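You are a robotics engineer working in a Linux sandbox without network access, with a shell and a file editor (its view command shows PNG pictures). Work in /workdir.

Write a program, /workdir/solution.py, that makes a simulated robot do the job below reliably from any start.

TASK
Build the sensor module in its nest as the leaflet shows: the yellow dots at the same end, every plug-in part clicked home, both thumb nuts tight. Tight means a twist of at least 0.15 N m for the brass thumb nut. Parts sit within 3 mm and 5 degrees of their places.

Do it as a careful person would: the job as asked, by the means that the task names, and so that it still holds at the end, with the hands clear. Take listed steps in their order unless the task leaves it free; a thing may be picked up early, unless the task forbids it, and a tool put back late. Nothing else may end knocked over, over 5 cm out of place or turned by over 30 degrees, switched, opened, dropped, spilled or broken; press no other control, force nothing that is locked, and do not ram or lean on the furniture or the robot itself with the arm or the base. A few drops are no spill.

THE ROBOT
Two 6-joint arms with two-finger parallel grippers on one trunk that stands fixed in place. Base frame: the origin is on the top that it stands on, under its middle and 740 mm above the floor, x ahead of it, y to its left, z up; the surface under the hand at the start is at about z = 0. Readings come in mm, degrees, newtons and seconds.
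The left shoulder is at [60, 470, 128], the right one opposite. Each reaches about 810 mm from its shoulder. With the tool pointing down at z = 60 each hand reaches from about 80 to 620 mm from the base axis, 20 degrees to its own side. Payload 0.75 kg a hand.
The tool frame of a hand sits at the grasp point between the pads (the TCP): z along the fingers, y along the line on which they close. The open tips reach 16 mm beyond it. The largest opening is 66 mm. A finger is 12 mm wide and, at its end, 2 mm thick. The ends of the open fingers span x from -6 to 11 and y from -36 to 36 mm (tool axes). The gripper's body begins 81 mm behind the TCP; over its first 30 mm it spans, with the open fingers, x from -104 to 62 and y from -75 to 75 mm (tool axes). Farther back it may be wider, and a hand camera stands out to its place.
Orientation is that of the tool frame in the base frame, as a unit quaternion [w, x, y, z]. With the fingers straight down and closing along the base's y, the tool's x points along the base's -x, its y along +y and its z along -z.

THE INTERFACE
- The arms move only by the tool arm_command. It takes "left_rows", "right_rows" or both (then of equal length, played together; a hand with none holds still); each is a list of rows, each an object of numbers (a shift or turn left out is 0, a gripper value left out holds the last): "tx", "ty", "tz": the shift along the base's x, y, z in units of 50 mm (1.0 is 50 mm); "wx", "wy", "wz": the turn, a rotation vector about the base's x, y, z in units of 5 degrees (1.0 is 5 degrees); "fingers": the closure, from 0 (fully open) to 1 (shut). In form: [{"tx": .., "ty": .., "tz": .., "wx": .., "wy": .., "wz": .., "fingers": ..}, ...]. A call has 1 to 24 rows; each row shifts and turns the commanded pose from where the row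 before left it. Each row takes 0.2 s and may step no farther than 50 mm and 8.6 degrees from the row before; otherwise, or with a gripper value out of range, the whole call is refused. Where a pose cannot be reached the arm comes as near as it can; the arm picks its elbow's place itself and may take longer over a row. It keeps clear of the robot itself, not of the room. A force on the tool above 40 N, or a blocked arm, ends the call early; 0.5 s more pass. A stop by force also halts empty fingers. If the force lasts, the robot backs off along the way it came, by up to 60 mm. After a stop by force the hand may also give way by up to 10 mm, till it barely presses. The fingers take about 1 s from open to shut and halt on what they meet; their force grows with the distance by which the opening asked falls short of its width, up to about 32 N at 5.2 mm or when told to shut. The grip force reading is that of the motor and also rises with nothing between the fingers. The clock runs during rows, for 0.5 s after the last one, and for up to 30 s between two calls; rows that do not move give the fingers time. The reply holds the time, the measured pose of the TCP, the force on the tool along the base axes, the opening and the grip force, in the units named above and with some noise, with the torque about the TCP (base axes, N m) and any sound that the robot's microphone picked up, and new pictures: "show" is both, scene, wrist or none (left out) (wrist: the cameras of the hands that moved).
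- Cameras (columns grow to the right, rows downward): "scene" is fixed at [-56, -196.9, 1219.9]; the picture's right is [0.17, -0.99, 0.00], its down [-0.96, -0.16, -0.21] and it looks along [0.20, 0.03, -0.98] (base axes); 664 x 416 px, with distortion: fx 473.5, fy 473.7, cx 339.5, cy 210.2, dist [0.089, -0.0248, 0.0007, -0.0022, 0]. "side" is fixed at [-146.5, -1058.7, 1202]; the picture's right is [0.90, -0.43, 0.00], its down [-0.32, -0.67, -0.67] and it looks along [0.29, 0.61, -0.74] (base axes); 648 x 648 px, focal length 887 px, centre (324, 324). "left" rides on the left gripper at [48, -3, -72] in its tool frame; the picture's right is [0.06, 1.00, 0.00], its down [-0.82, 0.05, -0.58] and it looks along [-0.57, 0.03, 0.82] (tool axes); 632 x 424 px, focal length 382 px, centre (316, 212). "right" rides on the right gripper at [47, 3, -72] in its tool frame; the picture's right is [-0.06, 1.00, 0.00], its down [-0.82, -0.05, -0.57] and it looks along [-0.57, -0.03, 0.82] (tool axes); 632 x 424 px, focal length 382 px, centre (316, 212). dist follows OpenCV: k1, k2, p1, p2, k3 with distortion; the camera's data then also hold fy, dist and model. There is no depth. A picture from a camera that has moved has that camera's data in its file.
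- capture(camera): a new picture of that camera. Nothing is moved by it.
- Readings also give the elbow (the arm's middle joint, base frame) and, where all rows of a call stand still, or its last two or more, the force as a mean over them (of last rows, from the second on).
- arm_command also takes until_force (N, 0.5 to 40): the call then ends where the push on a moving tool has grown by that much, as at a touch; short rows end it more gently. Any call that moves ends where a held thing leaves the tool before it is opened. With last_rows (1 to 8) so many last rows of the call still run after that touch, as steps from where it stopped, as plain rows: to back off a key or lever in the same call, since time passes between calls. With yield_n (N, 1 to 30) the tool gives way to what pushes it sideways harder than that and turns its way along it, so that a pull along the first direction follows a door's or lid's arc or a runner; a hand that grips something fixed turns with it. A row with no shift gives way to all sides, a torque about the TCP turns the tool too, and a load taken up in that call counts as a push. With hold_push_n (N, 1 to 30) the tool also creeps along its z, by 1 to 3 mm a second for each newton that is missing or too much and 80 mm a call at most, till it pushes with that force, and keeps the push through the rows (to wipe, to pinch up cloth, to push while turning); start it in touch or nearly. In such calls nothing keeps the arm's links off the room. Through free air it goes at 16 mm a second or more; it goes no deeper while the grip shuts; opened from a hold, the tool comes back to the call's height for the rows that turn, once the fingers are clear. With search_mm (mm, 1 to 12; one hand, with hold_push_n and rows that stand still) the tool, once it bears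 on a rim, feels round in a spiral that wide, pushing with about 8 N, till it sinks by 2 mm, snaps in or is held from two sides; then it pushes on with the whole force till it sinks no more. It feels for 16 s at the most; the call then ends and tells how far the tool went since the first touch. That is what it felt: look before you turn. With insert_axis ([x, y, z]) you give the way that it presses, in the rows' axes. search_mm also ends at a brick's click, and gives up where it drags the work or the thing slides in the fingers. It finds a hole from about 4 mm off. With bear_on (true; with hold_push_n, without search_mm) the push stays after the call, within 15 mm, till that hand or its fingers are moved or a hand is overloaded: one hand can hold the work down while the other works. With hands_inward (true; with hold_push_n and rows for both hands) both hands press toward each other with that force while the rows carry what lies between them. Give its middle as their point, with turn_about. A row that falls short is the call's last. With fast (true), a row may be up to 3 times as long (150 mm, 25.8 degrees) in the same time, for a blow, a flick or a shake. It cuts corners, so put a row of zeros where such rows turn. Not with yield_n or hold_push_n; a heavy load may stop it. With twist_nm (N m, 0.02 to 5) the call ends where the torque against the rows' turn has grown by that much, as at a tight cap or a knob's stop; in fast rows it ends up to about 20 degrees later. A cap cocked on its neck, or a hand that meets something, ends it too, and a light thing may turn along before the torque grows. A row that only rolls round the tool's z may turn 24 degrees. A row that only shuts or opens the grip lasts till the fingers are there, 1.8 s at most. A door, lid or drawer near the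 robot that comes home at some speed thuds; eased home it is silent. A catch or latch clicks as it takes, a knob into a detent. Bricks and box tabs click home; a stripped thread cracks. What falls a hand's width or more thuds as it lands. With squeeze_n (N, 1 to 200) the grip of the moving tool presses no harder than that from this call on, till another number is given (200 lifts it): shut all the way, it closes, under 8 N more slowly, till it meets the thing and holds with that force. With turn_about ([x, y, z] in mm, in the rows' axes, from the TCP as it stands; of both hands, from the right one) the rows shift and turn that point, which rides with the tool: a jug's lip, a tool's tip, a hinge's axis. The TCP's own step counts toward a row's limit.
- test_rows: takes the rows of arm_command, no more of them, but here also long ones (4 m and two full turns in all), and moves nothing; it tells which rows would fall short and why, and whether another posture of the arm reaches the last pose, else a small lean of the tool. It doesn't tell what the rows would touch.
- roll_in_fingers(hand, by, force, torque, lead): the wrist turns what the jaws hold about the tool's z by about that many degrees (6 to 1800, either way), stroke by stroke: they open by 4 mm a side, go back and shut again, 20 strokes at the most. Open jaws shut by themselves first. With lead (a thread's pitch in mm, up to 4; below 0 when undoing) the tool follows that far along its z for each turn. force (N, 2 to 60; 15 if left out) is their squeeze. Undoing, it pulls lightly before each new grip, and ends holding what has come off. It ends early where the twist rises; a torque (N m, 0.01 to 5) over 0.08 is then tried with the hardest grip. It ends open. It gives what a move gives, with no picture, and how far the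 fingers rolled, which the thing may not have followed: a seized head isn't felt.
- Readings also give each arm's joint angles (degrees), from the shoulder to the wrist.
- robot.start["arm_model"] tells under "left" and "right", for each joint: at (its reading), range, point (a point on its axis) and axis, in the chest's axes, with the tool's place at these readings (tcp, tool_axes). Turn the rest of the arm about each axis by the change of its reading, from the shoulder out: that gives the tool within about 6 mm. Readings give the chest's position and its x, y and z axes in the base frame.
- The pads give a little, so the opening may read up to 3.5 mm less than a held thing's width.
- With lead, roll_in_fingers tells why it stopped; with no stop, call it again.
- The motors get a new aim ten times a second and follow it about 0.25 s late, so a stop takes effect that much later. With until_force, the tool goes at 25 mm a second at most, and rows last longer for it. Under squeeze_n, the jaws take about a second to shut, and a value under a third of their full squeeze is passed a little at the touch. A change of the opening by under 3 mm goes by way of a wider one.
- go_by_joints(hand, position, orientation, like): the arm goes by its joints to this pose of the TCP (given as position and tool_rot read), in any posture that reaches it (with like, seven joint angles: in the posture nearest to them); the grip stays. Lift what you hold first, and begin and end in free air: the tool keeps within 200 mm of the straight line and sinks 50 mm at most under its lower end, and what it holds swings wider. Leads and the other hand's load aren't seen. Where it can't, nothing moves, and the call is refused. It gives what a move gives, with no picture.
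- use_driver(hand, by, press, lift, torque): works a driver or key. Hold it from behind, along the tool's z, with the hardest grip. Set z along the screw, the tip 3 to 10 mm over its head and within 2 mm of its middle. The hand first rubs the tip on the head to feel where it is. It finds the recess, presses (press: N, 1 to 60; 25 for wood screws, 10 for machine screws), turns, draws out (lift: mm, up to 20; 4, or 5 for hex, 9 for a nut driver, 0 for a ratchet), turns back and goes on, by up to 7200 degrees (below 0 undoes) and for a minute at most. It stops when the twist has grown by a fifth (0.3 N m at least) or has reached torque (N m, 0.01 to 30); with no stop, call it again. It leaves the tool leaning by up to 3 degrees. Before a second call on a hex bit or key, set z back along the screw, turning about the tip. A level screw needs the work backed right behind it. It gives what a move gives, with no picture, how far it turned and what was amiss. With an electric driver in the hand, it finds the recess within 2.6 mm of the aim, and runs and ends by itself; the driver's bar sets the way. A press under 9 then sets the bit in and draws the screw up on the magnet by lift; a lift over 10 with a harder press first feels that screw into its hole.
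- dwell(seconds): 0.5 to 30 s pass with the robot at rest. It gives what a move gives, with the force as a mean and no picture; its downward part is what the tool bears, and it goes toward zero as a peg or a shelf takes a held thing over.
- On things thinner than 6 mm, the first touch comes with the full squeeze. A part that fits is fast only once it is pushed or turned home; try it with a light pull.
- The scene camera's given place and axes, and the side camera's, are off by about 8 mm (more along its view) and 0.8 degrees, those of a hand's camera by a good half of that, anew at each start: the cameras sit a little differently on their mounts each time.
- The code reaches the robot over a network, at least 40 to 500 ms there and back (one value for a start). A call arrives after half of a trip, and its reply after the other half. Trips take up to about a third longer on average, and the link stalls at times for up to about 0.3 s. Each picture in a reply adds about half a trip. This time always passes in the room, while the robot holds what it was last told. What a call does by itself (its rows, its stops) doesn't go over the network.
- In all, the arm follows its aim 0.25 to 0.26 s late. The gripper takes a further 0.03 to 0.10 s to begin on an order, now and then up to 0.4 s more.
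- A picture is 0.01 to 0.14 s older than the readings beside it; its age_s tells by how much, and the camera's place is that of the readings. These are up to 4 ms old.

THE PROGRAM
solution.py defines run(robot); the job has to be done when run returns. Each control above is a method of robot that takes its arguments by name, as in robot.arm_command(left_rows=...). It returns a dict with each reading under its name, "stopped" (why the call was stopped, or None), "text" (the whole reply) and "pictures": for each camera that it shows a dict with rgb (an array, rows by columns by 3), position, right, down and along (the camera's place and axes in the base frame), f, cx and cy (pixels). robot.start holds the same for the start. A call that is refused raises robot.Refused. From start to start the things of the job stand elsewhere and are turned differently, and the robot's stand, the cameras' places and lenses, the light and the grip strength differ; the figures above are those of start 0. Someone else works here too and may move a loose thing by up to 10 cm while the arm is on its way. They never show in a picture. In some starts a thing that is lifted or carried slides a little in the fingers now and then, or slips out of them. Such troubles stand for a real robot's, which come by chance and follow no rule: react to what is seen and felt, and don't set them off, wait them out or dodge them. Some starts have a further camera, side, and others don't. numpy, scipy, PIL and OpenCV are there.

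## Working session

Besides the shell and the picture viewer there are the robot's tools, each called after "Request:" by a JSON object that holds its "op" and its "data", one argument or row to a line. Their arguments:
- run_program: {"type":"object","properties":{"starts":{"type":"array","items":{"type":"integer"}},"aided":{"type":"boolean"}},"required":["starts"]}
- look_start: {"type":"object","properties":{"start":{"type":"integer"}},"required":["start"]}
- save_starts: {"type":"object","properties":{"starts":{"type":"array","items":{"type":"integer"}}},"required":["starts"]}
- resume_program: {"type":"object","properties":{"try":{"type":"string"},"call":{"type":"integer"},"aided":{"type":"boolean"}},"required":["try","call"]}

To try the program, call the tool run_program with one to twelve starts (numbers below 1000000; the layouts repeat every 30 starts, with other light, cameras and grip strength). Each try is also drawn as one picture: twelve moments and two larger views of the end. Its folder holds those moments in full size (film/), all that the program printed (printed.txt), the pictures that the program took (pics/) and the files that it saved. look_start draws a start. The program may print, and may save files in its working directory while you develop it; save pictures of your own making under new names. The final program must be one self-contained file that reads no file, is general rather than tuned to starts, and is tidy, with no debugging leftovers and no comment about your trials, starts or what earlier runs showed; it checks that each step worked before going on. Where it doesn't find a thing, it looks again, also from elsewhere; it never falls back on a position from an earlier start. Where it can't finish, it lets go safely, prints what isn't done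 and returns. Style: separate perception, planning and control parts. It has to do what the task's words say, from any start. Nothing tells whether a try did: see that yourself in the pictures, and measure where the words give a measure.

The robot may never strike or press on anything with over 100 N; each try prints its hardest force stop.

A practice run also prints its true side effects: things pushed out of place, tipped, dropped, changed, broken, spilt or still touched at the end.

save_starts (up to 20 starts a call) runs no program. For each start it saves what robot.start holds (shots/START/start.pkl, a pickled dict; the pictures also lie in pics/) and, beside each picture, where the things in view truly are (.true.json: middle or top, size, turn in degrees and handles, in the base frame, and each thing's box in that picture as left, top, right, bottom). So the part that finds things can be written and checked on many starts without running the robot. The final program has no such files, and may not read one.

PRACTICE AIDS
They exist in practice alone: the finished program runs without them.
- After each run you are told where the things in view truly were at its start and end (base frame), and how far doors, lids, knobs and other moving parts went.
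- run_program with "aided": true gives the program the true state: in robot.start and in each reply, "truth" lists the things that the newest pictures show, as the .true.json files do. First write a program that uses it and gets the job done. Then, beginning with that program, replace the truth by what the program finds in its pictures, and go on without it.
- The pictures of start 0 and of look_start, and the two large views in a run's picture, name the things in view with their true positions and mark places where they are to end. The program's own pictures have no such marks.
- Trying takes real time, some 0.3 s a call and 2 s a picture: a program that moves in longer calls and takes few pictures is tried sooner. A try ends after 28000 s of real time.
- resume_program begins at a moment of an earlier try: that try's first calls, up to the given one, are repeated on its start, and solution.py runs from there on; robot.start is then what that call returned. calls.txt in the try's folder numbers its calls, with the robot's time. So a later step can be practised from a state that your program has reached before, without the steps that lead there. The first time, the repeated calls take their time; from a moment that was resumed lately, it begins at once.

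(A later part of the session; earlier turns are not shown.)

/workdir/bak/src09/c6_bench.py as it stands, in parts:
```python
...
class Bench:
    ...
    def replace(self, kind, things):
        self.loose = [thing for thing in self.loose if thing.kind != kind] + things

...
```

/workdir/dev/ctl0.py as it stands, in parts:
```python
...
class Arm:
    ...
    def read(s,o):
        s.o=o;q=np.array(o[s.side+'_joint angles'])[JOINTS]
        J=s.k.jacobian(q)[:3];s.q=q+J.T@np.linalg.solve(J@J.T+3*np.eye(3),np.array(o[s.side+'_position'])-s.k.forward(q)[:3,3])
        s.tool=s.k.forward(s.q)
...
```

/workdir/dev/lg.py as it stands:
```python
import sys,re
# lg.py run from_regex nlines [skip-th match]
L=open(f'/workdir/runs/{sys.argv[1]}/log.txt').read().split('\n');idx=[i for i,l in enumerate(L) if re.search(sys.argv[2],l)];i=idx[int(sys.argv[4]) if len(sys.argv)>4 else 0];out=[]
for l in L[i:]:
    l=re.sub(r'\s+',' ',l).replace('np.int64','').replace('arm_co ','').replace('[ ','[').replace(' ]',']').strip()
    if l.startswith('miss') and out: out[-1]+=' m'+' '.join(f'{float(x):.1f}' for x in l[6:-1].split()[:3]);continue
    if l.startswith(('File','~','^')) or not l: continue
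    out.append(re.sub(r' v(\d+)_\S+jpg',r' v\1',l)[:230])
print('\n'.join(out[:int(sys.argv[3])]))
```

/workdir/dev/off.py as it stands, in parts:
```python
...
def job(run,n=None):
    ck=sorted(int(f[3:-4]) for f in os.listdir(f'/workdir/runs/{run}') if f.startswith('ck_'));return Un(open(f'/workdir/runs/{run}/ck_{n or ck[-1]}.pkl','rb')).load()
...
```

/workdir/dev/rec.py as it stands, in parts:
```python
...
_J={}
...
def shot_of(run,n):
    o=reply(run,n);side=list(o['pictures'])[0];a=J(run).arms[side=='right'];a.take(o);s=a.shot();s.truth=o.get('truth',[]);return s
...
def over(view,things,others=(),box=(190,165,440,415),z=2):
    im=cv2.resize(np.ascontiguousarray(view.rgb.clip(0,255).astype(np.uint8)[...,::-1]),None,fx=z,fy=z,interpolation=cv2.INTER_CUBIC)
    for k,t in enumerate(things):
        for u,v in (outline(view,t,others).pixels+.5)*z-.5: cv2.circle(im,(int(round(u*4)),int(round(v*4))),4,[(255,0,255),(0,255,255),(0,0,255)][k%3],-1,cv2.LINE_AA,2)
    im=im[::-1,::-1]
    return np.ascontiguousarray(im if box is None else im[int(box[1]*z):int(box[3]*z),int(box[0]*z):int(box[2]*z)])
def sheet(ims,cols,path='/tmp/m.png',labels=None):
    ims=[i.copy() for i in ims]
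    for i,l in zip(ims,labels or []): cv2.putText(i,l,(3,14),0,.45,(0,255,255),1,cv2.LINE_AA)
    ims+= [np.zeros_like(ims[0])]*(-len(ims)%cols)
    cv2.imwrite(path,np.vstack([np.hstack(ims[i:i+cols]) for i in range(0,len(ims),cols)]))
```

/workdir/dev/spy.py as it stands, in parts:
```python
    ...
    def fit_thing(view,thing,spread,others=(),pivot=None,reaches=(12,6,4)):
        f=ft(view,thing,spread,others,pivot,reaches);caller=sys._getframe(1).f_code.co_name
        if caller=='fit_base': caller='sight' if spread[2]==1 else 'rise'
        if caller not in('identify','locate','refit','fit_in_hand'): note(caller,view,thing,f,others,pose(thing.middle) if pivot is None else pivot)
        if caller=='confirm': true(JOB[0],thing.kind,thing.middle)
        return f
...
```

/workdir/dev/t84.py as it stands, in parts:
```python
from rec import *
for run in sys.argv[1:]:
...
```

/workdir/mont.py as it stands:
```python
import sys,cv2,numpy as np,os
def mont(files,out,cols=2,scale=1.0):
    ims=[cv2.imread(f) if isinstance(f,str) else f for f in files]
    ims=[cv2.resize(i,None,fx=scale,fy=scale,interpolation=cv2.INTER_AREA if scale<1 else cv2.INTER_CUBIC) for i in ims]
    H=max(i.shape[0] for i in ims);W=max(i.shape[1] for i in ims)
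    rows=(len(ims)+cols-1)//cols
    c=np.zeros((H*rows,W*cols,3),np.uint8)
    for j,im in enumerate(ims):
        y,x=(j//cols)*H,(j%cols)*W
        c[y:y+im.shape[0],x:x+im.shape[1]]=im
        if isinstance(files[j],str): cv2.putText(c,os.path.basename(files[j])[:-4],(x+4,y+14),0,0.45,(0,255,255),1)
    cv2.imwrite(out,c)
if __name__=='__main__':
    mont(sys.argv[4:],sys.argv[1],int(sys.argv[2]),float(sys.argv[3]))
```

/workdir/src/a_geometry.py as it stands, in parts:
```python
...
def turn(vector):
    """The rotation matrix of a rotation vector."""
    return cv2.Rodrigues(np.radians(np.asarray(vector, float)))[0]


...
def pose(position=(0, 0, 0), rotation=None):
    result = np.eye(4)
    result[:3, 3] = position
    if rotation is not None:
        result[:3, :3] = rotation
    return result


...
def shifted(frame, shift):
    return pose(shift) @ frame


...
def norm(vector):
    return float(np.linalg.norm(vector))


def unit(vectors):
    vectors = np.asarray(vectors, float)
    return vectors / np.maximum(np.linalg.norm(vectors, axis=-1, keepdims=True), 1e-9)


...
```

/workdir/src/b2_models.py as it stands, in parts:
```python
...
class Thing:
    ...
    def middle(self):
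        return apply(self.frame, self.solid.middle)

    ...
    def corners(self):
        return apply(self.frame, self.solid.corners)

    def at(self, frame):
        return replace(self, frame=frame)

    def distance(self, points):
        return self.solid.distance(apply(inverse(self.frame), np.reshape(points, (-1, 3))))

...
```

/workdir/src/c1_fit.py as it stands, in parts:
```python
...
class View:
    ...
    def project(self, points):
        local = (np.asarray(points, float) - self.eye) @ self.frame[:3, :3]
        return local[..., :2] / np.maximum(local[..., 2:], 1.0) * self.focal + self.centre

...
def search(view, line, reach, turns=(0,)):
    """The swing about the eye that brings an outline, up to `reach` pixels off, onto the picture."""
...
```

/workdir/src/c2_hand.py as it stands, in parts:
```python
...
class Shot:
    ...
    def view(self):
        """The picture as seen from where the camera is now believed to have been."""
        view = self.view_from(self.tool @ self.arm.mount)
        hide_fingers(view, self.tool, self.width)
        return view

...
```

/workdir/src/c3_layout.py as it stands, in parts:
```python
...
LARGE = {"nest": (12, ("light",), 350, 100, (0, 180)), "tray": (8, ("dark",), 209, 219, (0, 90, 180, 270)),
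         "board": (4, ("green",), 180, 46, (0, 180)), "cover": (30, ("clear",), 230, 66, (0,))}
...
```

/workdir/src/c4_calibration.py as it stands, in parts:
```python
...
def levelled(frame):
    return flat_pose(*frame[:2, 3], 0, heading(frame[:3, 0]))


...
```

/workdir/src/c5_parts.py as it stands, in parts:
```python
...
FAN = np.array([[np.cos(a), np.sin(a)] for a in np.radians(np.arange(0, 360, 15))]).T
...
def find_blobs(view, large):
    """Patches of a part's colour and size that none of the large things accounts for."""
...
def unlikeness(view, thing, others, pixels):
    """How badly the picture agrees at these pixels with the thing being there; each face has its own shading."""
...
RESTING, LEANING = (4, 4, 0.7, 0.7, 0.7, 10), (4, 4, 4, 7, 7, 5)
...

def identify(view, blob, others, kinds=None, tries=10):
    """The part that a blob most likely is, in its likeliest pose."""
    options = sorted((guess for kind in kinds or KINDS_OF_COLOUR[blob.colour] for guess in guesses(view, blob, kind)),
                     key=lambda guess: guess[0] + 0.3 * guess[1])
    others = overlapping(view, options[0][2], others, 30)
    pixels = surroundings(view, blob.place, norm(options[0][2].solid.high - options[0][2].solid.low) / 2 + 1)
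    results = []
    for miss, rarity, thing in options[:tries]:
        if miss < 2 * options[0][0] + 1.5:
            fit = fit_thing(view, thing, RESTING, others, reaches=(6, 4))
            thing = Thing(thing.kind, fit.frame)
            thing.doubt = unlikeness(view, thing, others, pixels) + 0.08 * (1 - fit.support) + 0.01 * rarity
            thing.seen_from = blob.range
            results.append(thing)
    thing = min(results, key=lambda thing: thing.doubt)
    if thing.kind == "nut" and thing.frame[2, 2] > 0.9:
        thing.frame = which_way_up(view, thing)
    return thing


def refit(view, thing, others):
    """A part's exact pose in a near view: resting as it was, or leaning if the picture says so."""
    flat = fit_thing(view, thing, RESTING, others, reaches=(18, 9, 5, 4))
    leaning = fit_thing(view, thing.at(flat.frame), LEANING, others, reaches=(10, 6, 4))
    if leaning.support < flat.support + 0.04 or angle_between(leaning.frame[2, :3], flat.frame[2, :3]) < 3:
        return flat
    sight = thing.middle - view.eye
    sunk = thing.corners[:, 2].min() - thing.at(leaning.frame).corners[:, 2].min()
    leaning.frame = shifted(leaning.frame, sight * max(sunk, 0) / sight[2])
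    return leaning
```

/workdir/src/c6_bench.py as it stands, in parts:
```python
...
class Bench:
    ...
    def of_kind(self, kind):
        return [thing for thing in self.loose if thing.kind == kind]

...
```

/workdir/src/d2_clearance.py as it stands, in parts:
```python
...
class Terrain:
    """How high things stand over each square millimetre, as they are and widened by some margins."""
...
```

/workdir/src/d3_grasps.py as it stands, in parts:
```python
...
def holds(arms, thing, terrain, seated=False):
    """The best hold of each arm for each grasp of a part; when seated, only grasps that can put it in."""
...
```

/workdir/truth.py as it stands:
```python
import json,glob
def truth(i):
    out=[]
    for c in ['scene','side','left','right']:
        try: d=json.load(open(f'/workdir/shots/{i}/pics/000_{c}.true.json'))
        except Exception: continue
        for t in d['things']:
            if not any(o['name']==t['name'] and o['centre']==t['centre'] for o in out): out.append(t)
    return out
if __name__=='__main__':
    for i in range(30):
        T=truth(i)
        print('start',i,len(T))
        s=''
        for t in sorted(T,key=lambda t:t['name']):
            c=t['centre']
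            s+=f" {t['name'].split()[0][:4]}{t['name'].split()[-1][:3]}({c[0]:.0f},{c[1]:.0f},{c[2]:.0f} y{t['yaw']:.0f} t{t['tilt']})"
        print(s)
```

```bash
cd /workdir && sed -n 1,122p src/b1_solid.py | grep -n "def \|distance" ; sed -n '/def distance/,/^$/p' src/b1_solid.py; sed -n 1,100p src/a_geometry.py | grep -n "^def \|^[A-Z]" ; for s in 12 17 21 16 46 47 51 ; do for d in runs/*_start$s; do [ -f $d/log.txt ] && grep -H -A2 "inspected fuse" $d/log.txt | grep -B1 -A1 "TRUE.*tilt \(9[3-9]\|10[0-9]\)" | cut -c1-170; done; done
```

```text
20:def box(length, width, bottom, top, colour, x=0.0, y=0.0, **flags):
24:def cylinder(diameter, bottom, top, colour, x=0.0, y=0.0, **flags):
28:def moved(pieces, shift):
33:    def __init__(self, pieces):
46:    def cast(self, eye, rays):
72:    def edges(self, eye, spacing):
86:    def distance(self, points):
95:def spaced(half, gap):
100:def box_edges(eye, half, gap):
113:def cylinder_edges(eye, half, gap):
118:    distance = np.hypot(eye[0], eye[1])
119:    if distance > half[0]:
121:            angle = np.arctan2(eye[1], eye[0]) + side * np.arccos(half[0] / distance)
    def distance(self, points):
        """How far points lie outside the solid (below zero inside)."""
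        offset = np.abs(np.asarray(points)[:, None] - self.centre)
        offset[:, self.round, 0] = np.hypot(offset[:, self.round, 0], offset[:, self.round, 1])
        offset -= self.half
        offset[:, self.round, 1] = -1e3
        return (np.linalg.norm(offset.clip(0), axis=2) + offset.max(2).clip(max=0)).min(1)

21:X, Y, Z = np.eye(3)
24:def turn(vector):
29:def turn_vector(matrix):
33:def pose(position=(0, 0, 0), rotation=None):
41:def flat_pose(x, y, z, yaw):
45:def twist_pose(twist):
50:def inverse(frame):
54:def apply(frame, points):
58:def shifted(frame, shift):
62:def difference(target, frame):
67:def stepped(frame, step):
72:def norm(vector):
76:def unit(vectors):
81:def angle_between(a, b):
85:def swing(a, b):
90:def heading(vector):
94:def wrapped(angle, period=360.0):
98:def tool_down(yaw=0.0, pitch=0.0, roll=0.0):
runs/025_start12/log.txt:  inspected fuse ('[303.9 312.6  12.3] tilt89.9 yaw87.5', 0.41) was [312. 320.  12.] v071_inspect_fuse.jpg
runs/025_start12/log.txt-  TRUE [303.0, 326.0, 15.0] tilt 100 yaw -106.0 [8.0, 21.0]
runs/025_start12/log.txt-  plan left 0 100 [118.8  77.7   4.4] tilt90.0 yaw150.0 cost1.4+0.4 open40,40 tilt10,10 cpu1.0
runs/030_start17/log.txt:  inspected fuse ('[199.8 219.5   4.3] tilt90.1 yaw67.6', 0.38) was [188. 218.   4.] v073_inspect_fuse.jpg
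runs/030_start17/log.txt-  TRUE [176.0, 221.0, 7.0] tilt 102 yaw -1.0 [0.0, 14.0]
runs/030_start17/log.txt-  plan left 0 42 final cost5.1+3.2 open40,40 tilt48,42 cpu0.0
runs/027_start21/log.txt:  inspected fuse ('[320.  440.3   4.1] tilt90.1 yaw-129.8', 0.23) was [319. 451.   4.] v060_inspect_fuse.jpg
runs/027_start21/log.txt-  TRUE [321.0, 453.0, 7.0] tilt 101 yaw -82.0 [0.0, 14.0]
runs/027_start21/log.txt-  plan left 0 42 final cost4.9+3.8 open40,40 tilt48,42 cpu0.0
runs/030_start21/log.txt:  inspected fuse ('[322.1 439.3   4.1] tilt90.0 yaw-150.7', 0.24) was [321. 452.   4.] v057_inspect_fuse.jpg
runs/030_start21/log.txt-  TRUE [322.0, 453.0, 7.0] tilt 101 yaw -80.0 [0.0, 14.0]
runs/030_start21/log.txt-  plan left 0 42 final cost4.5+3.8 open40,40 tilt48,42 cpu0.0
runs/030_start16/log.txt:  inspected fuse ('[362.  344.    4.3] tilt90.0 yaw-80.7', 0.27) was [364. 353.   4.] v067_inspect_fuse.jpg
runs/030_start16/log.txt-  TRUE [358.0, 355.0, 9.0] tilt 95 yaw -174.0 [0.0, 19.0]
runs/030_start16/log.txt-SETBACK no grasp brings the fuse to its place
--
runs/030_start16/log.txt:  inspected fuse ('[362.4 344.3   4.3] tilt90.0 yaw-48.2', 0.26) was [365. 356.   4.] v069_inspect_fuse.jpg
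runs/030_start16/log.txt-  TRUE [358.0, 355.0, 9.0] tilt 95 yaw -174.0 [0.0, 19.0]
runs/030_start16/log.txt-  plan left 3 -48 [450.8 461.7   4.4] tilt90.0 yaw150.0 cost15.7+6.0 open32,39 tilt48,48 cpu2.4
runs/034_start46/log.txt:  inspected fuse ('[360.1 342.9   4.4] tilt89.8 yaw92.5', 0.24) was [365. 352.   4.] v064_inspect_fuse.jpg
runs/034_start46/log.txt-  TRUE [358.0, 354.0, 9.0] tilt 95 yaw -173.0 [0.0, 19.0]
runs/034_start46/log.txt-SETBACK no grasp brings the fuse to its place
--
runs/034_start46/log.txt:  inspected fuse ('[360.4 342.7   4.4] tilt89.8 yaw91.5', 0.23) was [362. 355.   4.] v066_inspect_fuse.jpg
runs/034_start46/log.txt-  TRUE [358.0, 354.0, 9.0] tilt 95 yaw -173.0 [0.0, 19.0]
runs/034_start46/log.txt-SETBACK no grasp brings the fuse to its place
--
runs/034_start46/log.txt:  inspected fuse ('[360.3 342.6   4.3] tilt89.8 yaw94.2', 0.23) was [363. 355.   4.] v068_inspect_fuse.jpg
runs/034_start46/log.txt-  TRUE [358.0, 354.0, 9.0] tilt 95 yaw -173.0 [0.0, 19.0]
runs/034_start46/log.txt-SETBACK no grasp brings the fuse to its place
runs/031_start47/log.txt:  inspected fuse ('[199.2 218.7   4.3] tilt90.1 yaw16.9', 0.23) was [186. 218.   4.] v065_inspect_fuse.jpg
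runs/031_start47/log.txt-  TRUE [178.0, 221.0, 7.0] tilt 102 yaw 0.0 [0.0, 14.0]
runs/031_start47/log.txt-  plan left 0 42 final cost4.5+3.8 open40,40 tilt48,42 cpu0.0
runs/034_start51/log.txt:  inspected fuse ('[319.  440.3   4.1] tilt90.1 yaw-133.2', 0.23) was [320. 450.   4.] v057_inspect_fuse.jpg
runs/034_start51/log.txt-  TRUE [321.0, 453.0, 7.0] tilt 101 yaw -82.0 [0.0, 14.0]
runs/034_start51/log.txt-  plan left 0 42 final cost4.5+3.9 open40,40 tilt48,42 cpu0.1
```

```bash
cd /workdir && python3 - <<'P'
import re
f='src/c5_parts.py';s=open(f).read()
s=s.replace('''def identify(view, blob, others, kinds=None, tries=10):''','''def propped(view, thing, others):
    """The poses in which a part may lean on the edge of the tray, if it cuts into that when it lies flat."""
    around, foot = np.c_[FAN.T, 0 * FAN[0]], thing.corners * [1, 1, 0] + 3 * Z
    for tray in others:
        if tray.kind == "tray" and thing.corners[:, 2].min() < 3 and tray.distance(foot).min() < -1:
            uphill = unit(-tray.distance(foot.mean(0) + 10 * around) @ around)
            for angle in (12, 24):
                frame = pose(thing.middle, turn(np.cross(uphill, Z) * angle)) @ pose(-thing.middle) @ thing.frame
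                yield thing.at(grounded(view, thing, frame))


def grounded(view, thing, frame):
    """A pose moved along the line of sight, so far that the part doesn't sink below where it rests now."""
    sight, sunk = thing.middle - view.eye, thing.corners[:, 2].min() - thing.at(frame).corners[:, 2].min()
    return shifted(frame, sight * max(sunk, 0) / sight[2])


def identify(view, blob, others, kinds=None, tries=10):''')
s=s.replace('''    results = []
    for miss, rarity, thing in options[:tries]:
        if miss < 2 * options[0][0] + 1.5:
            fit = fit_thing(view, thing, RESTING, others, reaches=(6, 4))
            thing = Thing(thing.kind, fit.frame)
            thing.doubt = unlikeness(view, thing, others, pixels) + 0.08 * (1 - fit.support) + 0.01 * rarity
            thing.seen_from = blob.range
            results.append(thing)
    thing = min(results, key=lambda thing: thing.doubt)
''','''
    def judged(guess, rarity):
        fit = fit_thing(view, guess, RESTING, others, reaches=(6, 4))
        doubt = unlikeness(view, guess.at(fit.frame), others, pixels) + 0.08 * (1 - fit.support) + 0.01 * rarity
        return Thing(guess.kind, fit.frame, doubt, blob.range)

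    results = []
    for miss, rarity, guess in options[:tries]:
        if miss < 2 * options[0][0] + 1.5:
            results.append(judged(guess, rarity))
            results += [judged(leaning, rarity) for leaning in propped(view, results[-1], others)]
    thing = min(results, key=lambda thing: thing.doubt)
''')
s=s.replace('''    sight = thing.middle - view.eye
    sunk = thing.corners[:, 2].min() - thing.at(leaning.frame).corners[:, 2].min()
    leaning.frame = shifted(leaning.frame, sight * max(sunk, 0) / sight[2])
    return leaning''','''    return replace(leaning, frame=grounded(view, thing, leaning.frame))''')
open(f,'w').write(s)
P
cat dev/lib.py | head -30
cat > dev/t86.py <<'P'
from rec import *
import lib
cases=[('034_start46','[359,354]'),('030_start16','[359,354]'),('030_start17','[179,222]'),('031_start47','[179,222]'),('030_start21','[322,451]'),('034_start51','[322,451]'),('027_start21','[322,451]')]
ims=[];lab=[]
for run,near in cases:
    near=np.array(eval(near),float);L=open(f'/workdir/runs/{run}/log.txt').read().split('\n');n=ck=0
    for i,l in enumerate(L):
        if l.startswith('#'): n=int(l.split()[0][1:])
        if l.startswith('CHECKPOINT'): ck=int(l.split()[1])
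        if 'inspected fuse' in l and 'TRUE' in L[i+1] and norm(np.array(eval(L[i+1].split('TRUE')[1].split('tilt')[0]))[:2]-near)<8:
            m=job(run,ck);_J[run]=m;s=shot_of(run,n);v=s.view()
            tray=m.bench.of_kind('tray')[0];f=fit_thing(v,tray,(4,4,.3,.1,.1,2),m.bench.things,reaches=(16,8,4));tray.frame=levelled(f.frame)
            b=min((b for b in find_blobs(v,m.bench.large) if b.colour=='warm'),key=lambda b:norm(b.place[:2]-near))
            others=[t for t in m.bench.things if t.kind in LARGE or t.kind in('mast','arm base') or norm(t.middle[:2]-near)>20]
            t=identify(v,b,others);print(run,n,t.kind,t.middle.round(1),'x',t.frame[:3,0].round(2),'y',t.frame[:3,1].round(2),'z',t.frame[:3,2].round(2),'doubt',round(t.doubt,3),'span',t.corners[:,2].min().round(1),t.corners[:,2].max().round(1),'| was',l.split('(')[1][:60])
            tk=holds(m.arms,t,Terrain(others,m.bench.clutter));print('   takes',len(tk),sorted((round(h.cost,1),k[0][0],k[1],int(k[2])) for k,h in tk.items())[:4])
            u,w=(np.array([632,424])-v.project(t.middle)).astype(int);ims.append(over(v,[t],others,(u-50,w-50,u+50,w+50),3));lab.append(f'{run[4:]} {n}')
sheet(ims,5,labels=lab)
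P
cd dev && sed -i 's/^from rec import \*$/from rec import *\nfrom rec import _J/' t86.py && python3 t86.py
```

```text
import sys,glob,pickle,time
sys.path.insert(0,'/workdir');sys.path.insert(0,'/workdir/dev')
for _f in sorted(glob.glob('/workdir/src/*.py')): exec(compile(open(_f).read(),_f,'exec'))
from data import *
from mont import mont
np.set_printoptions(suppress=True,linewidth=200,precision=2)
def qR(q): return Rotation.from_quat(np.roll(q,-1)).as_matrix()
def camframe(p): return pose(p['position'],Rotation.from_matrix(np.array([p['right'],p['down'],p['along']]).T).as_matrix())
def toolpose(o,side): return pose(o[side+'_position'],qR(o[side+'_tool_rot']))
def draw(view,lines,scale=2,crop=None,flip=True):
    im=cv2.resize(np.ascontiguousarray(view.rgb[...,::-1]),None,fx=scale,fy=scale,interpolation=cv2.INTER_CUBIC)
    for k,px in enumerate(lines):
        for u,v in (px+.5)*scale-.5: cv2.circle(im,(int(round(u*4)),int(round(v*4))),4,[(255,0,255),(0,255,255),(0,0,255)][k%3],-1,cv2.LINE_AA,2)
    if crop:
        c=np.concatenate(lines).mean(0)*scale if len(crop)==2 else np.array(crop[2:])*scale
        x=int(np.clip(c[0]-crop[0]/2,0,im.shape[1]-crop[0]));y=int(np.clip(c[1]-crop[1]/2,0,im.shape[0]-crop[1]));im=im[y:y+crop[1],x:x+crop[0]]
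    return np.ascontiguousarray(im[::-1,::-1]) if flip else im
034_start46 222 fuse [363.9 353.6  10.4] x [-0.4  -0.08 -0.91] y [-0.91  0.11  0.39] z [ 0.07  0.99 -0.12] doubt 0.209 span -0.1 20.2 | was '[360.1 342.9   4.4] tilt89.8 yaw92.5', 0.24) was [365. 352.
   takes 47 [(np.float64(2.0), 'l', 0, 100), (np.float64(2.0), 'l', 0, 260), (np.float64(2.1), 'l', 0, 90), (np.float64(2.1), 'l', 0, 270)]
034_start46 223 fuse [364.1 353.4  10.4] x [-0.4  -0.08 -0.91] y [-0.91  0.12  0.39] z [ 0.08  0.99 -0.12] doubt 0.21 span -0.1 20.2 | was '[360.4 342.7   4.4] tilt89.8 yaw91.5', 0.23) was [362. 355.
   takes 47 [(np.float64(2.0), 'l', 0, 100), (np.float64(2.0), 'l', 0, 260), (np.float64(2.1), 'l', 0, 90), (np.float64(2.1), 'l', 0, 270)]
034_start46 224 fuse [363.8 353.3  10.4] x [-0.4  -0.08 -0.91] y [-0.91  0.11  0.39] z [ 0.07  0.99 -0.12] doubt 0.204 span -0.1 20.2 | was '[360.3 342.6   4.3] tilt89.8 yaw94.2', 0.23) was [363. 355.
   takes 47 [(np.float64(2.0), 'l', 0, 100), (np.float64(2.0), 'l', 0, 260), (np.float64(2.1), 'l', 0, 90), (np.float64(2.1), 'l', 0, 270)]
030_start16 241 fuse [364.3 354.4  10.3] x [-0.4  -0.09 -0.91] y [-0.91  0.13  0.39] z [ 0.09  0.99 -0.13] doubt 0.231 span -0.3 20.2 | was '[362.  344.    4.3] tilt90.0 yaw-80.7', 0.27) was [364. 353
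   takes 46 [(np.float64(2.0), 'l', 0, 100), (np.float64(2.0), 'l', 0, 260), (np.float64(2.2), 'l', 0, 90), (np.float64(2.2), 'l', 0, 270)]
030_start16 242 fuse [364.1 354.7  10.3] x [-0.4  -0.07 -0.91] y [-0.91  0.13  0.39] z [ 0.09  0.99 -0.12] doubt 0.23 span -0.3 20.1 | was '[362.4 344.3   4.3] tilt90.0 yaw-48.2', 0.26) was [365. 356
   takes 45 [(np.float64(2.2), 'l', 0, 90), (np.float64(2.2), 'l', 0, 270), (np.float64(2.4), 'l', 0, 100), (np.float64(2.4), 'l', 0, 260)]
030_start17 268 fuse [186.2 219.1   6.7] x [ 0.21 -0.01 -0.98] y [-0.05 -1.    0.  ] z [-0.98  0.05 -0.21] doubt 0.326 span -0.3 12.4 | was '[199.8 219.5   4.3] tilt90.1 yaw67.6', 0.38) was [188. 218.
   takes 22 [(np.float64(1.0), 'l', 0, 100), (np.float64(1.0), 'l', 0, 260), (np.float64(1.2), 'l', 0, 110), (np.float64(1.2), 'l', 0, 250)]
031_start47 241 fuse [187.1 217.7   6.7] x [ 0.21 -0.01 -0.98] y [ 0.   -1.    0.01] z [-0.98 -0.01 -0.21] doubt 0.228 span -0.3 12.4 | was '[199.2 218.7   4.3] tilt90.1 yaw16.9', 0.23) was [186. 218.
   takes 22 [(np.float64(0.5), 'l', 0, 260), (np.float64(0.6), 'l', 0, 250), (np.float64(1.1), 'l', 0, 100), (np.float64(1.2), 'l', 0, 110)]
030_start21 189 fuse [321.7 450.3   9.4] x [ 0.02 -0.4  -0.91] y [-0.98 -0.2   0.07] z [-0.21  0.89 -0.4 ] doubt 0.233 span -0.4 16.9 | was '[322.1 439.3   4.1] tilt90.0 yaw-150.7', 0.24) was [321. 45
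   takes 46 [(np.float64(1.3), 'l', 0, 234), (np.float64(1.7), 'l', 0, 132), (np.float64(1.7), 'l', 0, 228), (np.float64(1.8), 'l', 0, 250)]
034_start51 185 fuse [318.2 452.1   6.7] x [ 0.   -0.21 -0.98] y [-0.99 -0.16  0.03] z [-0.16  0.96 -0.21] doubt 0.223 span -0.6 12.7 | was '[319.  440.3   4.1] tilt90.1 yaw-133.2', 0.23) was [320. 45
   takes 23 [(np.float64(1.1), 'l', 0, 100), (np.float64(1.1), 'l', 0, 260), (np.float64(1.2), 'l', 0, 110), (np.float64(1.2), 'l', 0, 250)]
027_start21 201 fuse [319.4 452.1   6.6] x [ 0.   -0.21 -0.98] y [-0.99 -0.15  0.03] z [-0.15  0.97 -0.21] doubt 0.22 span -0.6 12.7 | was '[320.  440.3   4.1] tilt90.1 yaw-129.8', 0.23) was [319. 45
   takes 23 [(np.float64(1.4), 'l', 0, 110), (np.float64(1.4), 'l', 0, 250), (np.float64(1.5), 'l', 0, 100), (np.float64(1.5), 'l', 0, 260)]
```

```bash
cd /workdir && cat > dev/t87.py <<'P'
import re,glob,sys
import numpy as np
rows=[]
for f in sorted(glob.glob('/workdir/runs/0[23][0-9]_start*/log.txt')):
    run=f.split('/')[3]
    if int(run[:3])<25: continue
    L=open(f).read().split('\n')
    for i,l in enumerate(L):
        m=re.match(r'\s+fit refit (.*?) sup([\d.]+)',l)
        if not m: continue
        kind=m[1];miss=None;sup=None;F=None;out='';w=None
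        for k in L[i+1:i+60]:
            if k.startswith('     miss') and w is None: miss=[float(x) for x in k.split('[')[1].split(']')[0].split()]
            if k.startswith('#') and ' r1 ' in k and w is None and miss is not None: w=float(re.search(r' w ([\d.]+)',k)[1])
            mm=re.match(r'\s+fit hand .*? sup([\d.]+)',k)
            if mm and sup is None: sup=float(mm[1]);name=k.split()[-1][:4]
            if k.startswith('SETBACK'): out=k[8:60];break
            if k.startswith(('=====','  inspected')): break
        if miss: rows.append((run,kind,float(m[2]),miss,w,sup,out,name if sup is not None else ''))
print(len(rows))
z=np.array([r[3][2] for r in rows]);xy=np.array([np.hypot(*r[3][:2]) for r in rows]);print('z',np.percentile(z,[1,50,90,99]),'xy',np.percentile(xy,[50,90,99]))
for r in rows:
    if r[3][2]>2 or np.hypot(*r[3][:2])>2 or (r[5] is not None and r[5]<.3): print(r[0],r[1],'refit',r[2],np.round(r[3][:3],1),'w',r[4],'hand',r[5],r[7],r[6])
for k in sorted({r[1] for r in rows}): print(k,np.percentile([r[5] for r in rows if r[1]==k and r[5] is not None],[2,10,50,90]).round(2))
P
python3 dev/t87.py
```

```text
943
z [-2.7364  0.08    1.058   1.6306] xy [0.53413481 1.18609313 1.9686927 ]
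025_start10 spacer refit 0.67 [-0.2  0.8 -0.3] w 10.6 hand 0.27 v015 
025_start12 fuse refit 0.74 [1.8 1.8 1. ] w 24.8 hand 0.57 v066 
025_start12 nut refit 0.69 [2.4 0.4 1.7] w 22.3 hand 0.55 v104 
025_start12 nut refit 0.67 [-0.3 -2.1 -1.6] w 22.8 hand 0.47 v115 
025_start14 spacer refit 0.67 [-0.1 -0.5  1. ] w 10.8 hand 0.28 v013 
025_start14 relay refit 0.64 [0.1 0.3 2.4] w 27.0 hand 0.55 v064 
025_start14 nut refit 0.52 [ 0.3  0.3 -0.1] w 22.4 hand 0.26 v106 
025_start2 spacer refit 0.78 [-0.1  0.7  0.1] w 10.6 hand 0.29 v009 the left arm stopped: stopped in row 19 (left hand):
025_start2 spacer refit 0.55 [-0.6  0.5 -0.8] w 10.9 hand 0.28 v015 
025_start2 spacer refit 0.73 [ 0.1 -0.6  0.6] w 10.9 hand 0.22 v017 the place of the spacer isn't seen
025_start2 spacer refit 0.69 [ 0.1  2.6 -3.3] w 10.9 hand 0.46 v019 the place of the spacer isn't seen
025_start4 spacer refit 0.64 [ 0.3 -0.9 -0.4] w 11.0 hand 0.25 v003 
025_start9 spacer refit 0.85 [-0.  -0.4  0.8] w 10.5 hand 0.25 v014 
027_start15 spacer refit 0.82 [0.1 0.2 1.3] w 10.7 hand 0.18 v020 
027_start17 spacer refit 0.58 [ 0.  -0.4 -0.3] w 10.9 hand 0.03 v013 the spacer doesn't sit right
027_start17 spacer refit 0.6 [0.5 1.  0.7] w 10.5 hand 0.04 v028 the place of the spacer isn't seen
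027_start17 spacer refit 0.66 [ 0.2 -1.8 -0.6] w 10.5 hand 0.03 v032 the place of the spacer isn't seen
027_start21 spacer refit 0.77 [ 0.2  0.1 -0. ] w 10.5 hand 0.29 v004 
029_start1 spacer refit 0.7 [-0.1  0.  -0.7] w 10.6 hand 0.29 v003 
029_start1 yellow card refit 0.46 [1.4 2.6 4. ] w 27.2 hand 0.42 v046 
029_start24 spacer refit 0.85 [-0.3  0.5  2.7] w 10.5 hand 0.6 v015 
029_start24 nut refit 0.7 [-1.3 -1.8 -1.4] w 22.3 hand 0.52 v107 
029_start26 spacer refit 0.65 [-0.5  0.  -0.3] w 10.9 hand 0.29 v014 
029_start29 board refit 0.54 [-0.5 -0.4 -0.3] w 27.7 hand 0.14 v031 the board has slipped
029_start29 board refit 0.68 [ 0.3 -0.3  1. ] w 27.5 hand 0.12 v035 the board has slipped
029_start3 spacer refit 0.65 [-0.5 -0.4 -0.9] w 10.8 hand 0.27 v003 
029_start3 spacer refit 0.64 [-0.6  0.1 -1.2] w 11.1 hand 0.28 v008 
030_start13 plug refit 0.64 [-1.1  2.  -2. ] w 26.8 hand 0.62 v086 the place of the plug isn't seen
030_start20 fuse refit 0.53 [-0.1  0.1 -0.3] w 24.7 hand 0.27 v070 
030_start20 nut refit 0.71 [-0.2  0.   1.4] w 22.3 hand 0.23 v114 the left arm stopped: stopped in row 12 (left hand):
030_start21 fuse refit 0.45 [0.2 0.1 1.6] w 25.0 hand 0.26 v059 
030_start5 spacer refit 0.72 [0.3 0.1 0.4] w 10.6 hand 0.28 v008 
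030_start7 nut refit 0.62 [ 0.4  0.3 -2. ] w 22.2 hand 0.29 v099 the left arm stopped: stopped in row 8 (left hand): 
031_start39 spacer refit 0.7 [-0.8  0.2 -0.8] w 10.8 hand 0.19 v016 
031_start47 red card refit 0.56 [0.6 0.9 2.4] w 27.0 hand 0.41 v036 
031_start58 spacer refit 0.65 [ 0.1  0.1 -1.8] w 10.6 hand 0.26 v021 
034_start37 spacer refit 0.64 [-0.1  0.3  0.5] w 10.9 hand 0.27 v003 
034_start41 nut refit 0.67 [ 0.3 -3.2 -1. ] w 22.8 hand 0.66 v112 the nut doesn't sit right
034_start41 nut refit 0.7 [-1.3 -0.4  5.7] w 23.7 hand 0.07 v119 the nut doesn't sit right
034_start44 relay refit 0.64 [1.3 1.  2.3] w 26.9 hand 0.55 v056 
034_start45 board refit 0.57 [0.2 0.9 0.4] w 27.5 hand 0.15 v035 the board has slipped
034_start48 nut refit 0.69 [ 0.3  0.3 -1.8] w 22.9 hand 0.04 v109 the nut has slipped
034_start51 fuse refit 0.45 [-0.7 -0.1 -0.4] w 25.0 hand 0.28 v059 
034_start54 nut refit 0.69 [-2.4 -1.4 -3.4] w 22.4 hand 0.58 v110 
blue card [0.42 0.45 0.55 0.64]
board [0.14 0.48 0.57 0.68]
cover [0.38 0.41 0.52 0.66]
fuse [0.3  0.46 0.58 0.67]
nut [0.24 0.42 0.52 0.7 ]
plug [0.44 0.5  0.62 0.68]
red card [0.36 0.38 0.45 0.5 ]
relay [0.34 0.38 0.64 0.74]
spacer [0.22 0.3  0.44 0.6 ]
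yellow card [0.41 0.44 0.48 0.64]
```

```bash
cd /workdir && python3 dev/lg.py 034_start41 '===== nut' 62 1 | cut -c1-170
```

```text
===== nut t869 cpu78 real1442 rss304
#404 t870.7 l r7 [413. 239.8 139.5] w 65.7 F [-1. -1. -8.]
inspected nut ('[418. 210.8 -0.2] tilt0.1 yaw0.0', 0.19) was [417. 211. 8.] v107
TRUE [421.0, 206.0, 8.0] tilt 0 yaw 35.0 [0.0, 16.0]
plan left 0 0 [84. -88. 0.] tilt0.0 yaw0.0 cost0.0+0.0 open38,38 tilt0,0 cpu0.4
#405 t876.9 l r24 [419. 207.1 89.2] w 37.5 F [2. -3. 5.]
#406 t877.9 l r2 [418.1 209.3 45.5] w 37.5 F [-1. 0. 5.]
fit refit nut sup0.68 n120 [0.2 -1.3 -1.3 -0.1 -0.4 -0.1] v108
#407 t878.9 l r2 [419.2 208. 38.6] w 37.5 F [4. -1. 7.] m1.5 1.3 1.2
#408 t879.9 l r2 [417.5 207.4 36.4] w 37.5 F [15. -11. -3.] m-0.2 0.8 -1.0
#409 t880.9 l r2 [417.5 206.3 24.1] w 37.5 F [3. -2. 6.] m-0.2 -0.3 0.7
#410 t882.0 l r1 [417.1 206.7 21.9] w 22.8 F [-8. 5. 2.]
#411 t883.9 l r6 [417.6 208. 49.6] w 22.8 F [-1. 0. -10.]
follow l0.71
fit hand nut sup0.58 n152 [0.2 0.1 0.1 0.2 0.2 0.] v109
#412 t889.7 l r23 [84.1 -91.6 43.4] w 22.8 F [0. -5. 6.]
follow l0.46
#413 t891.4 l r2 [82.8 -91.9 26.5] w 22.8 F [1. -4. 5.] m-0.6 0.9 -1.4
#414 t892.4 l r2 [82.8 -91.6 24.9] w 22.8 F [-1. 28. -1.] m-0.6 1.3 -3.0
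#415 t893.3 l r2 [82.8 -91.7 24.9] w 22.8 F [-2. 13. 5.] m-0.6 1.1 2.5
#416 t894.3 l r1 [83.6 -92.7 22.3] w 37.8 F [-0. -3. 5.]
#417 t896.1 l r6 [83.6 -91.6 49.1] w 37.8 F [1. 2. -8.]
plan right 0 0 final cost0.0+0.4 open38,38 tilt0,0 cpu0.1
#418 t901.8 l r24 [365.3 508. 292.3] w 37.8 F [14. -0. 7.]
#419 t903.1 l r4 [284.8 574.7 301.3] w 37.8 F [13. 6. 7.]
#420 t907.3 r r18 [223.3 -184. 105.5] w 66.0 F [1. 1. 7.]
fit sight module sup0.31 n503 [-0.7 -1.2 -1.1 0.2 0.4 -0.3] v110
#421 t912.9 r r24 [85.6 -95.8 39.5] w 38.1 F [2. 2. 7.]
fit refit nut sup0.67 n126 [1.1 1.2 -0.3 0.2 0.3 0.] v111
#422 t914.0 r r2 [87.3 -92.9 35.5] w 38.1 F [-1. 2. 6.] m-5.5 1.9 -0.4
#423 t914.9 r r2 [89.6 -95.3 34.6] w 38.1 F [0. 16. -5.] m-3.1 -0.4 -1.3
#424 t915.9 r r2 [90.9 -97.8 22.1] w 38.1 F [-1. 2. 6.] m-1.6 -2.9 0.2
#425 t916.9 r r2 [92.9 -98.1 21.] w 38.1 F [-2. -14. 0.] m0.3 -3.2 -1.0
#426 t918.0 r r1 [93.2 -97.9 20.7] w 22.8 F [-1. -12. 2.]
#427 t919.7 r r5 [89.1 -98.9 47.9] w 22.8 F [1. 0. -10.]
follow l0.72
fit hand nut sup0.66 n156 [0. -0.1 -0.2 -0. -0.1 -0.] v112
#428 t925.7 r r24 [221.2 -182. 78.5] w 22.8 F [0. 2. 6.]
#429 t926.4 r r1 [221.1 -182.2 77.] w 22.8 F [0. 0. 4.]
follow l0.59
#430 t927.9 r r2 [222. -180.3 70.5] w 22.8 F [-0. 1. 6.] m-3.4 1.2 0.6
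#431 t928.9 r r2 [222.3 -182.4 68.9] w 22.8 F [0. 4. 5.] m-3.1 -0.9 -1.1
#432 t929.8 r r2 [223.5 -182.9 68.7] w 22.8 F [-3. -3. 2.] m-1.8 -1.4 -1.3
#433 t931.2 r r4 [224.1 -182.6 63.6] w 22.5 F [-1. -1. 19.] m-1.1 -1.1 4.8
#434 t935.8 r r20 [223. -184.6 62.6] w 22.5 F [1. -1. 17.] m-2.2 -3.1 3.7
ENTER True [-2.2 -3.1 3.7]
#435 t937.0 r r3 [223. -185.1 60.5] w 22.5 F [1. 3. 17.] m-2.1 -3.6 1.7
#436 t937.9 r r1 [221.1 -187. 55.5] w 38.4 F [1. 1. 7.]
#437 t939.5 r r5 [217.9 -189.9 81.] w 38.4 F [1. 0. -10.]
fit confirm nut sup0.00 n122 [-0. -0. -0. 0. -0. -0.] v113
TRUE [242.0, -302.0, 11.0] tilt 44 yaw -22.0 [-5.0, 27.0]
SETBACK the nut doesn't sit right
#438 t940.6 r r1 [218.2 -189. 82.6] w 46.5 F [1. -1. -9.]
#439 t942.2 r r5 [217.9 -234.1 182.] w 66.0 F [-1. 2. -10.]
fit inspect nut sup0.00 n62 [0. -0. 0. 0. 0. 0.] v114
inspected nut None was [220. -185. 48.] v115
TRUE [242.0, -302.0, 11.0] tilt 44 yaw -22.0 [-5.0, 27.0]
#440 t943.9 r r5 [172. -281. 283.8] w 66.0 F [2. 2. -8.]
#441 t945.8 r r5 [214.5 -337.9 147.7] w 66.0 F [8. 10. 3.]
inspected nut ('[238.9 -296.4 5.4] tilt51.0 yaw-35.3', 0.26) was [244. -300. 10.] v116
TRUE [242.0, -302.0, 11.0] tilt 44 yaw -22.0 [-5.0, 27.0]
plan right 0 -20 final cost1.5+1.0 open38,38 tilt31,20 cpu0.1
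```

```bash
cd /workdir && python3 -c "
from truth import truth
import numpy as np
print(sorted({t['name'] for i in range(30) for t in truth(i)}))
for i in range(30):
  T=truth(i);b=[t for t in T if t['name'].endswith('board')]
  R=[t for t in T if 'rest' in t['name']]
  if b:
    b=b[0];a=np.radians(b['yaw']);M=np.array([[np.cos(a),np.sin(a)],[-np.sin(a),np.cos(a)]])
    print(i,b['centre'],b['tilt'],b['foot_top_z'],[( (M@(np.array(r['centre'])-b['centre'])[:2]).round().tolist(),r['size'],(r['yaw']-b['yaw']+180)%360-180) for r in R])
"; sed -n 1,113p src/c3_layout.py
```

```text
['blade fuse', 'blue sensor card', 'brass thumb nut', 'circuit board', 'clear cover', 'red sensor card', 'relay', 'spacer', 'terminal plug', 'yellow sensor card']
0 [89.0, -280.0, 5.0] 0 [0.0, 9.0] []
1 [22.0, -265.0, 5.0] 0 [0.0, 9.0] []
2 [47.0, -293.0, 5.0] 0 [0.0, 9.0] []
3 [8.0, -250.0, 5.0] 0 [0.0, 9.0] []
4 [44.0, -223.0, 7.0] 2 [0.0, 14.0] []
5 [100.0, -292.0, 14.0] 6 [0.0, 28.0] []
6 [104.0, -301.0, 5.0] 0 [0.0, 9.0] []
7 [107.0, -205.0, 5.0] 0 [0.0, 9.0] []
8 [62.0, -316.0, 5.0] 0 [0.0, 9.0] []
9 [108.0, -274.0, 5.0] 0 [0.0, 9.0] []
10 [72.0, -217.0, 5.0] 0 [0.0, 9.0] []
11 [194.0, -275.0, 5.0] 0 [0.0, 9.0] []
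12 [79.0, -285.0, 5.0] 0 [0.0, 9.0] []
13 [95.0, -150.0, 5.0] 0 [0.0, 9.0] []
14 [138.0, -229.0, 17.0] 19 [0.0, 34.0] []
15 [207.0, -520.0, 17.0] 6 [3.0, 31.0] []
16 [67.0, -265.0, 12.0] 18 [0.0, 24.0] []
17 [78.0, -281.0, 15.0] 21 [0.0, 31.0] []
18 [236.0, -441.0, 15.0] 8 [0.0, 30.0] []
19 [195.0, -278.0, 10.0] 0 [5.0, 14.0] []
20 [320.0, -208.0, 8.0] 3 [0.0, 16.0] []
21 [173.0, -326.0, 7.0] 2 [0.0, 14.0] []
22 [303.0, -369.0, 12.0] 19 [0.0, 23.0] []
23 [141.0, -271.0, 5.0] 0 [0.0, 9.0] []
24 [96.0, -189.0, 5.0] 0 [0.0, 9.0] []
25 [148.0, -274.0, 5.0] 0 [0.0, 9.0] []
26 [110.0, -247.0, 5.0] 0 [0.0, 9.0] []
27 [109.0, -228.0, 5.0] 0 [0.0, 9.0] []
28 [279.0, -353.0, 17.0] 34 [0.0, 33.0] []
29 [400.0, -239.0, 5.0] 0 [0.0, 9.0] []
# =============================================================================
# Perception: colours, and the large things as seen from above
# =============================================================================

AREA_LOW, AREA_HIGH = np.array([-200.0, -860.0]), np.array([800.0, 860.0])


def colour_masks(rgb):
    """Sorts white-balanced colours into the classes that the things of the job have."""
    hue, saturation, value = np.moveaxis(cv2.cvtColor(rgb.astype(np.float32), cv2.COLOR_RGB2HSV), -1, 0)
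    vivid = (saturation > 0.42) & (saturation * value > 22)
    blue = (hue > 195) & (hue < 245)
    return {"bench": blue & (saturation > 0.27) & (saturation < 0.62) & (value > 62),
            "dark": (value < 105) & (saturation < 0.25),
            "light": (value >= 105) & (saturation < 0.25),
            "clear": (hue > 150) & (hue < 235) & (saturation > 0.05) & (saturation < 0.3) & (value > 85),
            "white": (value >= 112) & (saturation < 0.2),
            "red": vivid & ((hue < 14) | (hue > 340)),
            "warm": (saturation > 0.35) & (saturation * value > 14) & (hue >= 14) & (hue < 75),
            "green": (saturation > 0.3) & (saturation * value > 16) & (hue > 100) & (hue < 170),
            "blue": blue & (hue > 214) & (saturation > 0.62) & (value > 70)}


class Mosaic:
    """The share of the views that show each colour class at each place of a level plane."""

    CELL = 4.0

    def __init__(self, views, height):
        xs, ys = (np.arange(low, high, self.CELL) for low, high in zip(AREA_LOW, AREA_HIGH))
        self.points = np.stack([*np.meshgrid(xs, ys, indexing="ij"), np.full((len(xs), len(ys)), float(height))], -1)
        self.share, total = {}, np.full(self.points.shape[:2], 1e-6)
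        for view in views:
            pixels = view.project(self.points)
            steepness = -unit(self.points - view.eye)[..., 2]
            weight = view.sees(pixels) * (view.depth(self.points) > 20) * steepness ** 4
            total += weight
            for name, mask in colour_masks(view.colours(pixels)).items():
                self.share[name] = self.share.get(name, 0) + weight * mask
        self.share = {name: (share / total).astype(np.float32) for name, share in self.share.items()}
        self.seen = total > 1e-3

    def under(self, thing, margin):
        local = apply(inverse(thing.frame), self.points)[..., :2]
        return ((local > thing.solid.low[:2] - margin) & (local < thing.solid.high[:2] + margin)).all(-1)

    def rectangles(self, inside, outside, length, width, yaws=range(0, 180, 5), open_behind=False):
        """The likeliest places and turns of a rectangle of one look on a ground of another, the best first."""
        reach = int((np.hypot(length, width) / 2 + 24) / self.CELL)
        grid = np.stack(np.meshgrid(*[np.arange(-reach, reach + 1) * self.CELL] * 2, indexing="ij"), -1)
        scores = []
        for yaw in yaws:
            local = grid @ turn(Z * yaw)[:2, :2]
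            beyond = (np.abs(local) - [length / 2, width / 2]).max(-1)
            core, ring = beyond < 0, (beyond > 2) & (beyond < 24) & ~(open_behind & (local[..., 0] > 0))
            scores.append(sum(cv2.filter2D(share, -1, (kernel / kernel.sum()).astype(np.float32), borderType=0)
                              for share, kernel in ((inside, core), (outside, ring))))
        best = np.max(scores, 0)
        while best.max() > 0.5:
            cell = np.unravel_index(best.argmax(), best.shape)
            yield flat_pose(*self.points[cell][:2], 0, yaws[np.argmax([score[cell] for score in scores])])
            best[np.linalg.norm(self.points - self.points[cell], axis=2) < length / 2] = -np.inf


def coverage(view, thing):
    """How much of a thing's top the view has in sight, weighted by its size in the picture."""
    solid = thing.solid
    grid = np.stack(np.meshgrid(*np.linspace(solid.low, solid.high, 9).T[:2], solid.high[2]), -1).reshape(-1, 3)
    points = apply(thing.frame, grid)
    depth = view.depth(points)
    return float((view.sees(view.project(points)) * (depth > 20) / np.maximum(depth, 250)).mean() * view.focal)


def locate(view, thing, others=(), reach=70, spread=(15, 15, 15, 5, 5, 5), turns=range(-8, 9, 2)):
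    """Fits a thing whose place in the picture is only roughly known."""
    others = overlapping(view, thing, others)
    frame = search(view, outline(view, thing, others, 7), reach, turns) @ thing.frame
    return fit_thing(view, Thing(thing.kind, frame), spread, others, reaches=(14, 8, 5, 4))


# kind: height at which it is looked for, its colours, the size of that patch, the turns that it may have
LARGE = {"nest": (12, ("light",), 350, 100, (0, 180)), "tray": (8, ("dark",), 209, 219, (0, 90, 180, 270)),
         "board": (4, ("green",), 180, 46, (0, 180)), "cover": (30, ("clear",), 230, 66, (0,))}


def find_large(kind, views, known=(), spread=(15, 15, 15, 5, 5, 5)):
    """The best fit of a large thing and the view that gave it, leaving out the places of known things."""
    height, colours, length, width, turns = LARGE[kind]
    mosaic = Mosaic(views, height)
    inside = sum(mosaic.share[name] for name in colours)
    for other in known:
        inside[mosaic.under(other, 5)] = 0
    best = Fit(np.eye(4)), None
    for place in itertools.islice(mosaic.rectangles(inside, mosaic.share["bench"] - inside, length, width), 3):
        for yaw in turns:
            thing = Thing(kind, place @ flat_pose(0, 0, 0, yaw) @ pose(-SHAPES[kind].middle * [1, 1, 0]))
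            view = max(views, key=lambda view: coverage(view, thing))
            fit = locate(view, thing, known, 45, spread)
            if fit.count > 100 and fit.support > best[0].support:
                best = fit, view
        if best[0].support > 0.55:
            break
    return best


def find_leaflet(ground, known):
    """The leaflet, by the light patch that its foot makes on the bench."""
    light = ground.share["light"] * (ground.share["bench"] < 0.1)
    for other in known:
        light[ground.under(other, 15)] = 0
    places = ground.rectangles(light, ground.share["bench"] - light, 180, 420, range(-45, 46, 3), open_behind=True)
    place = next(places, None)
    return None if place is None else Thing("leaflet", place @ pose(-92 * X))
```

```bash
cd /workdir && ls runs/034_start41/v11[6-9]*; python3 mont.py /tmp/m.png 2 0.6 runs/034_start41/v116* runs/034_start41/v118* 
```

```text
runs/034_start41/v116_inspect_nut.jpg
runs/034_start41/v117_sight_module.jpg
runs/034_start41/v118_refit_nut.jpg
runs/034_start41/v119_hand_nut.jpg
```

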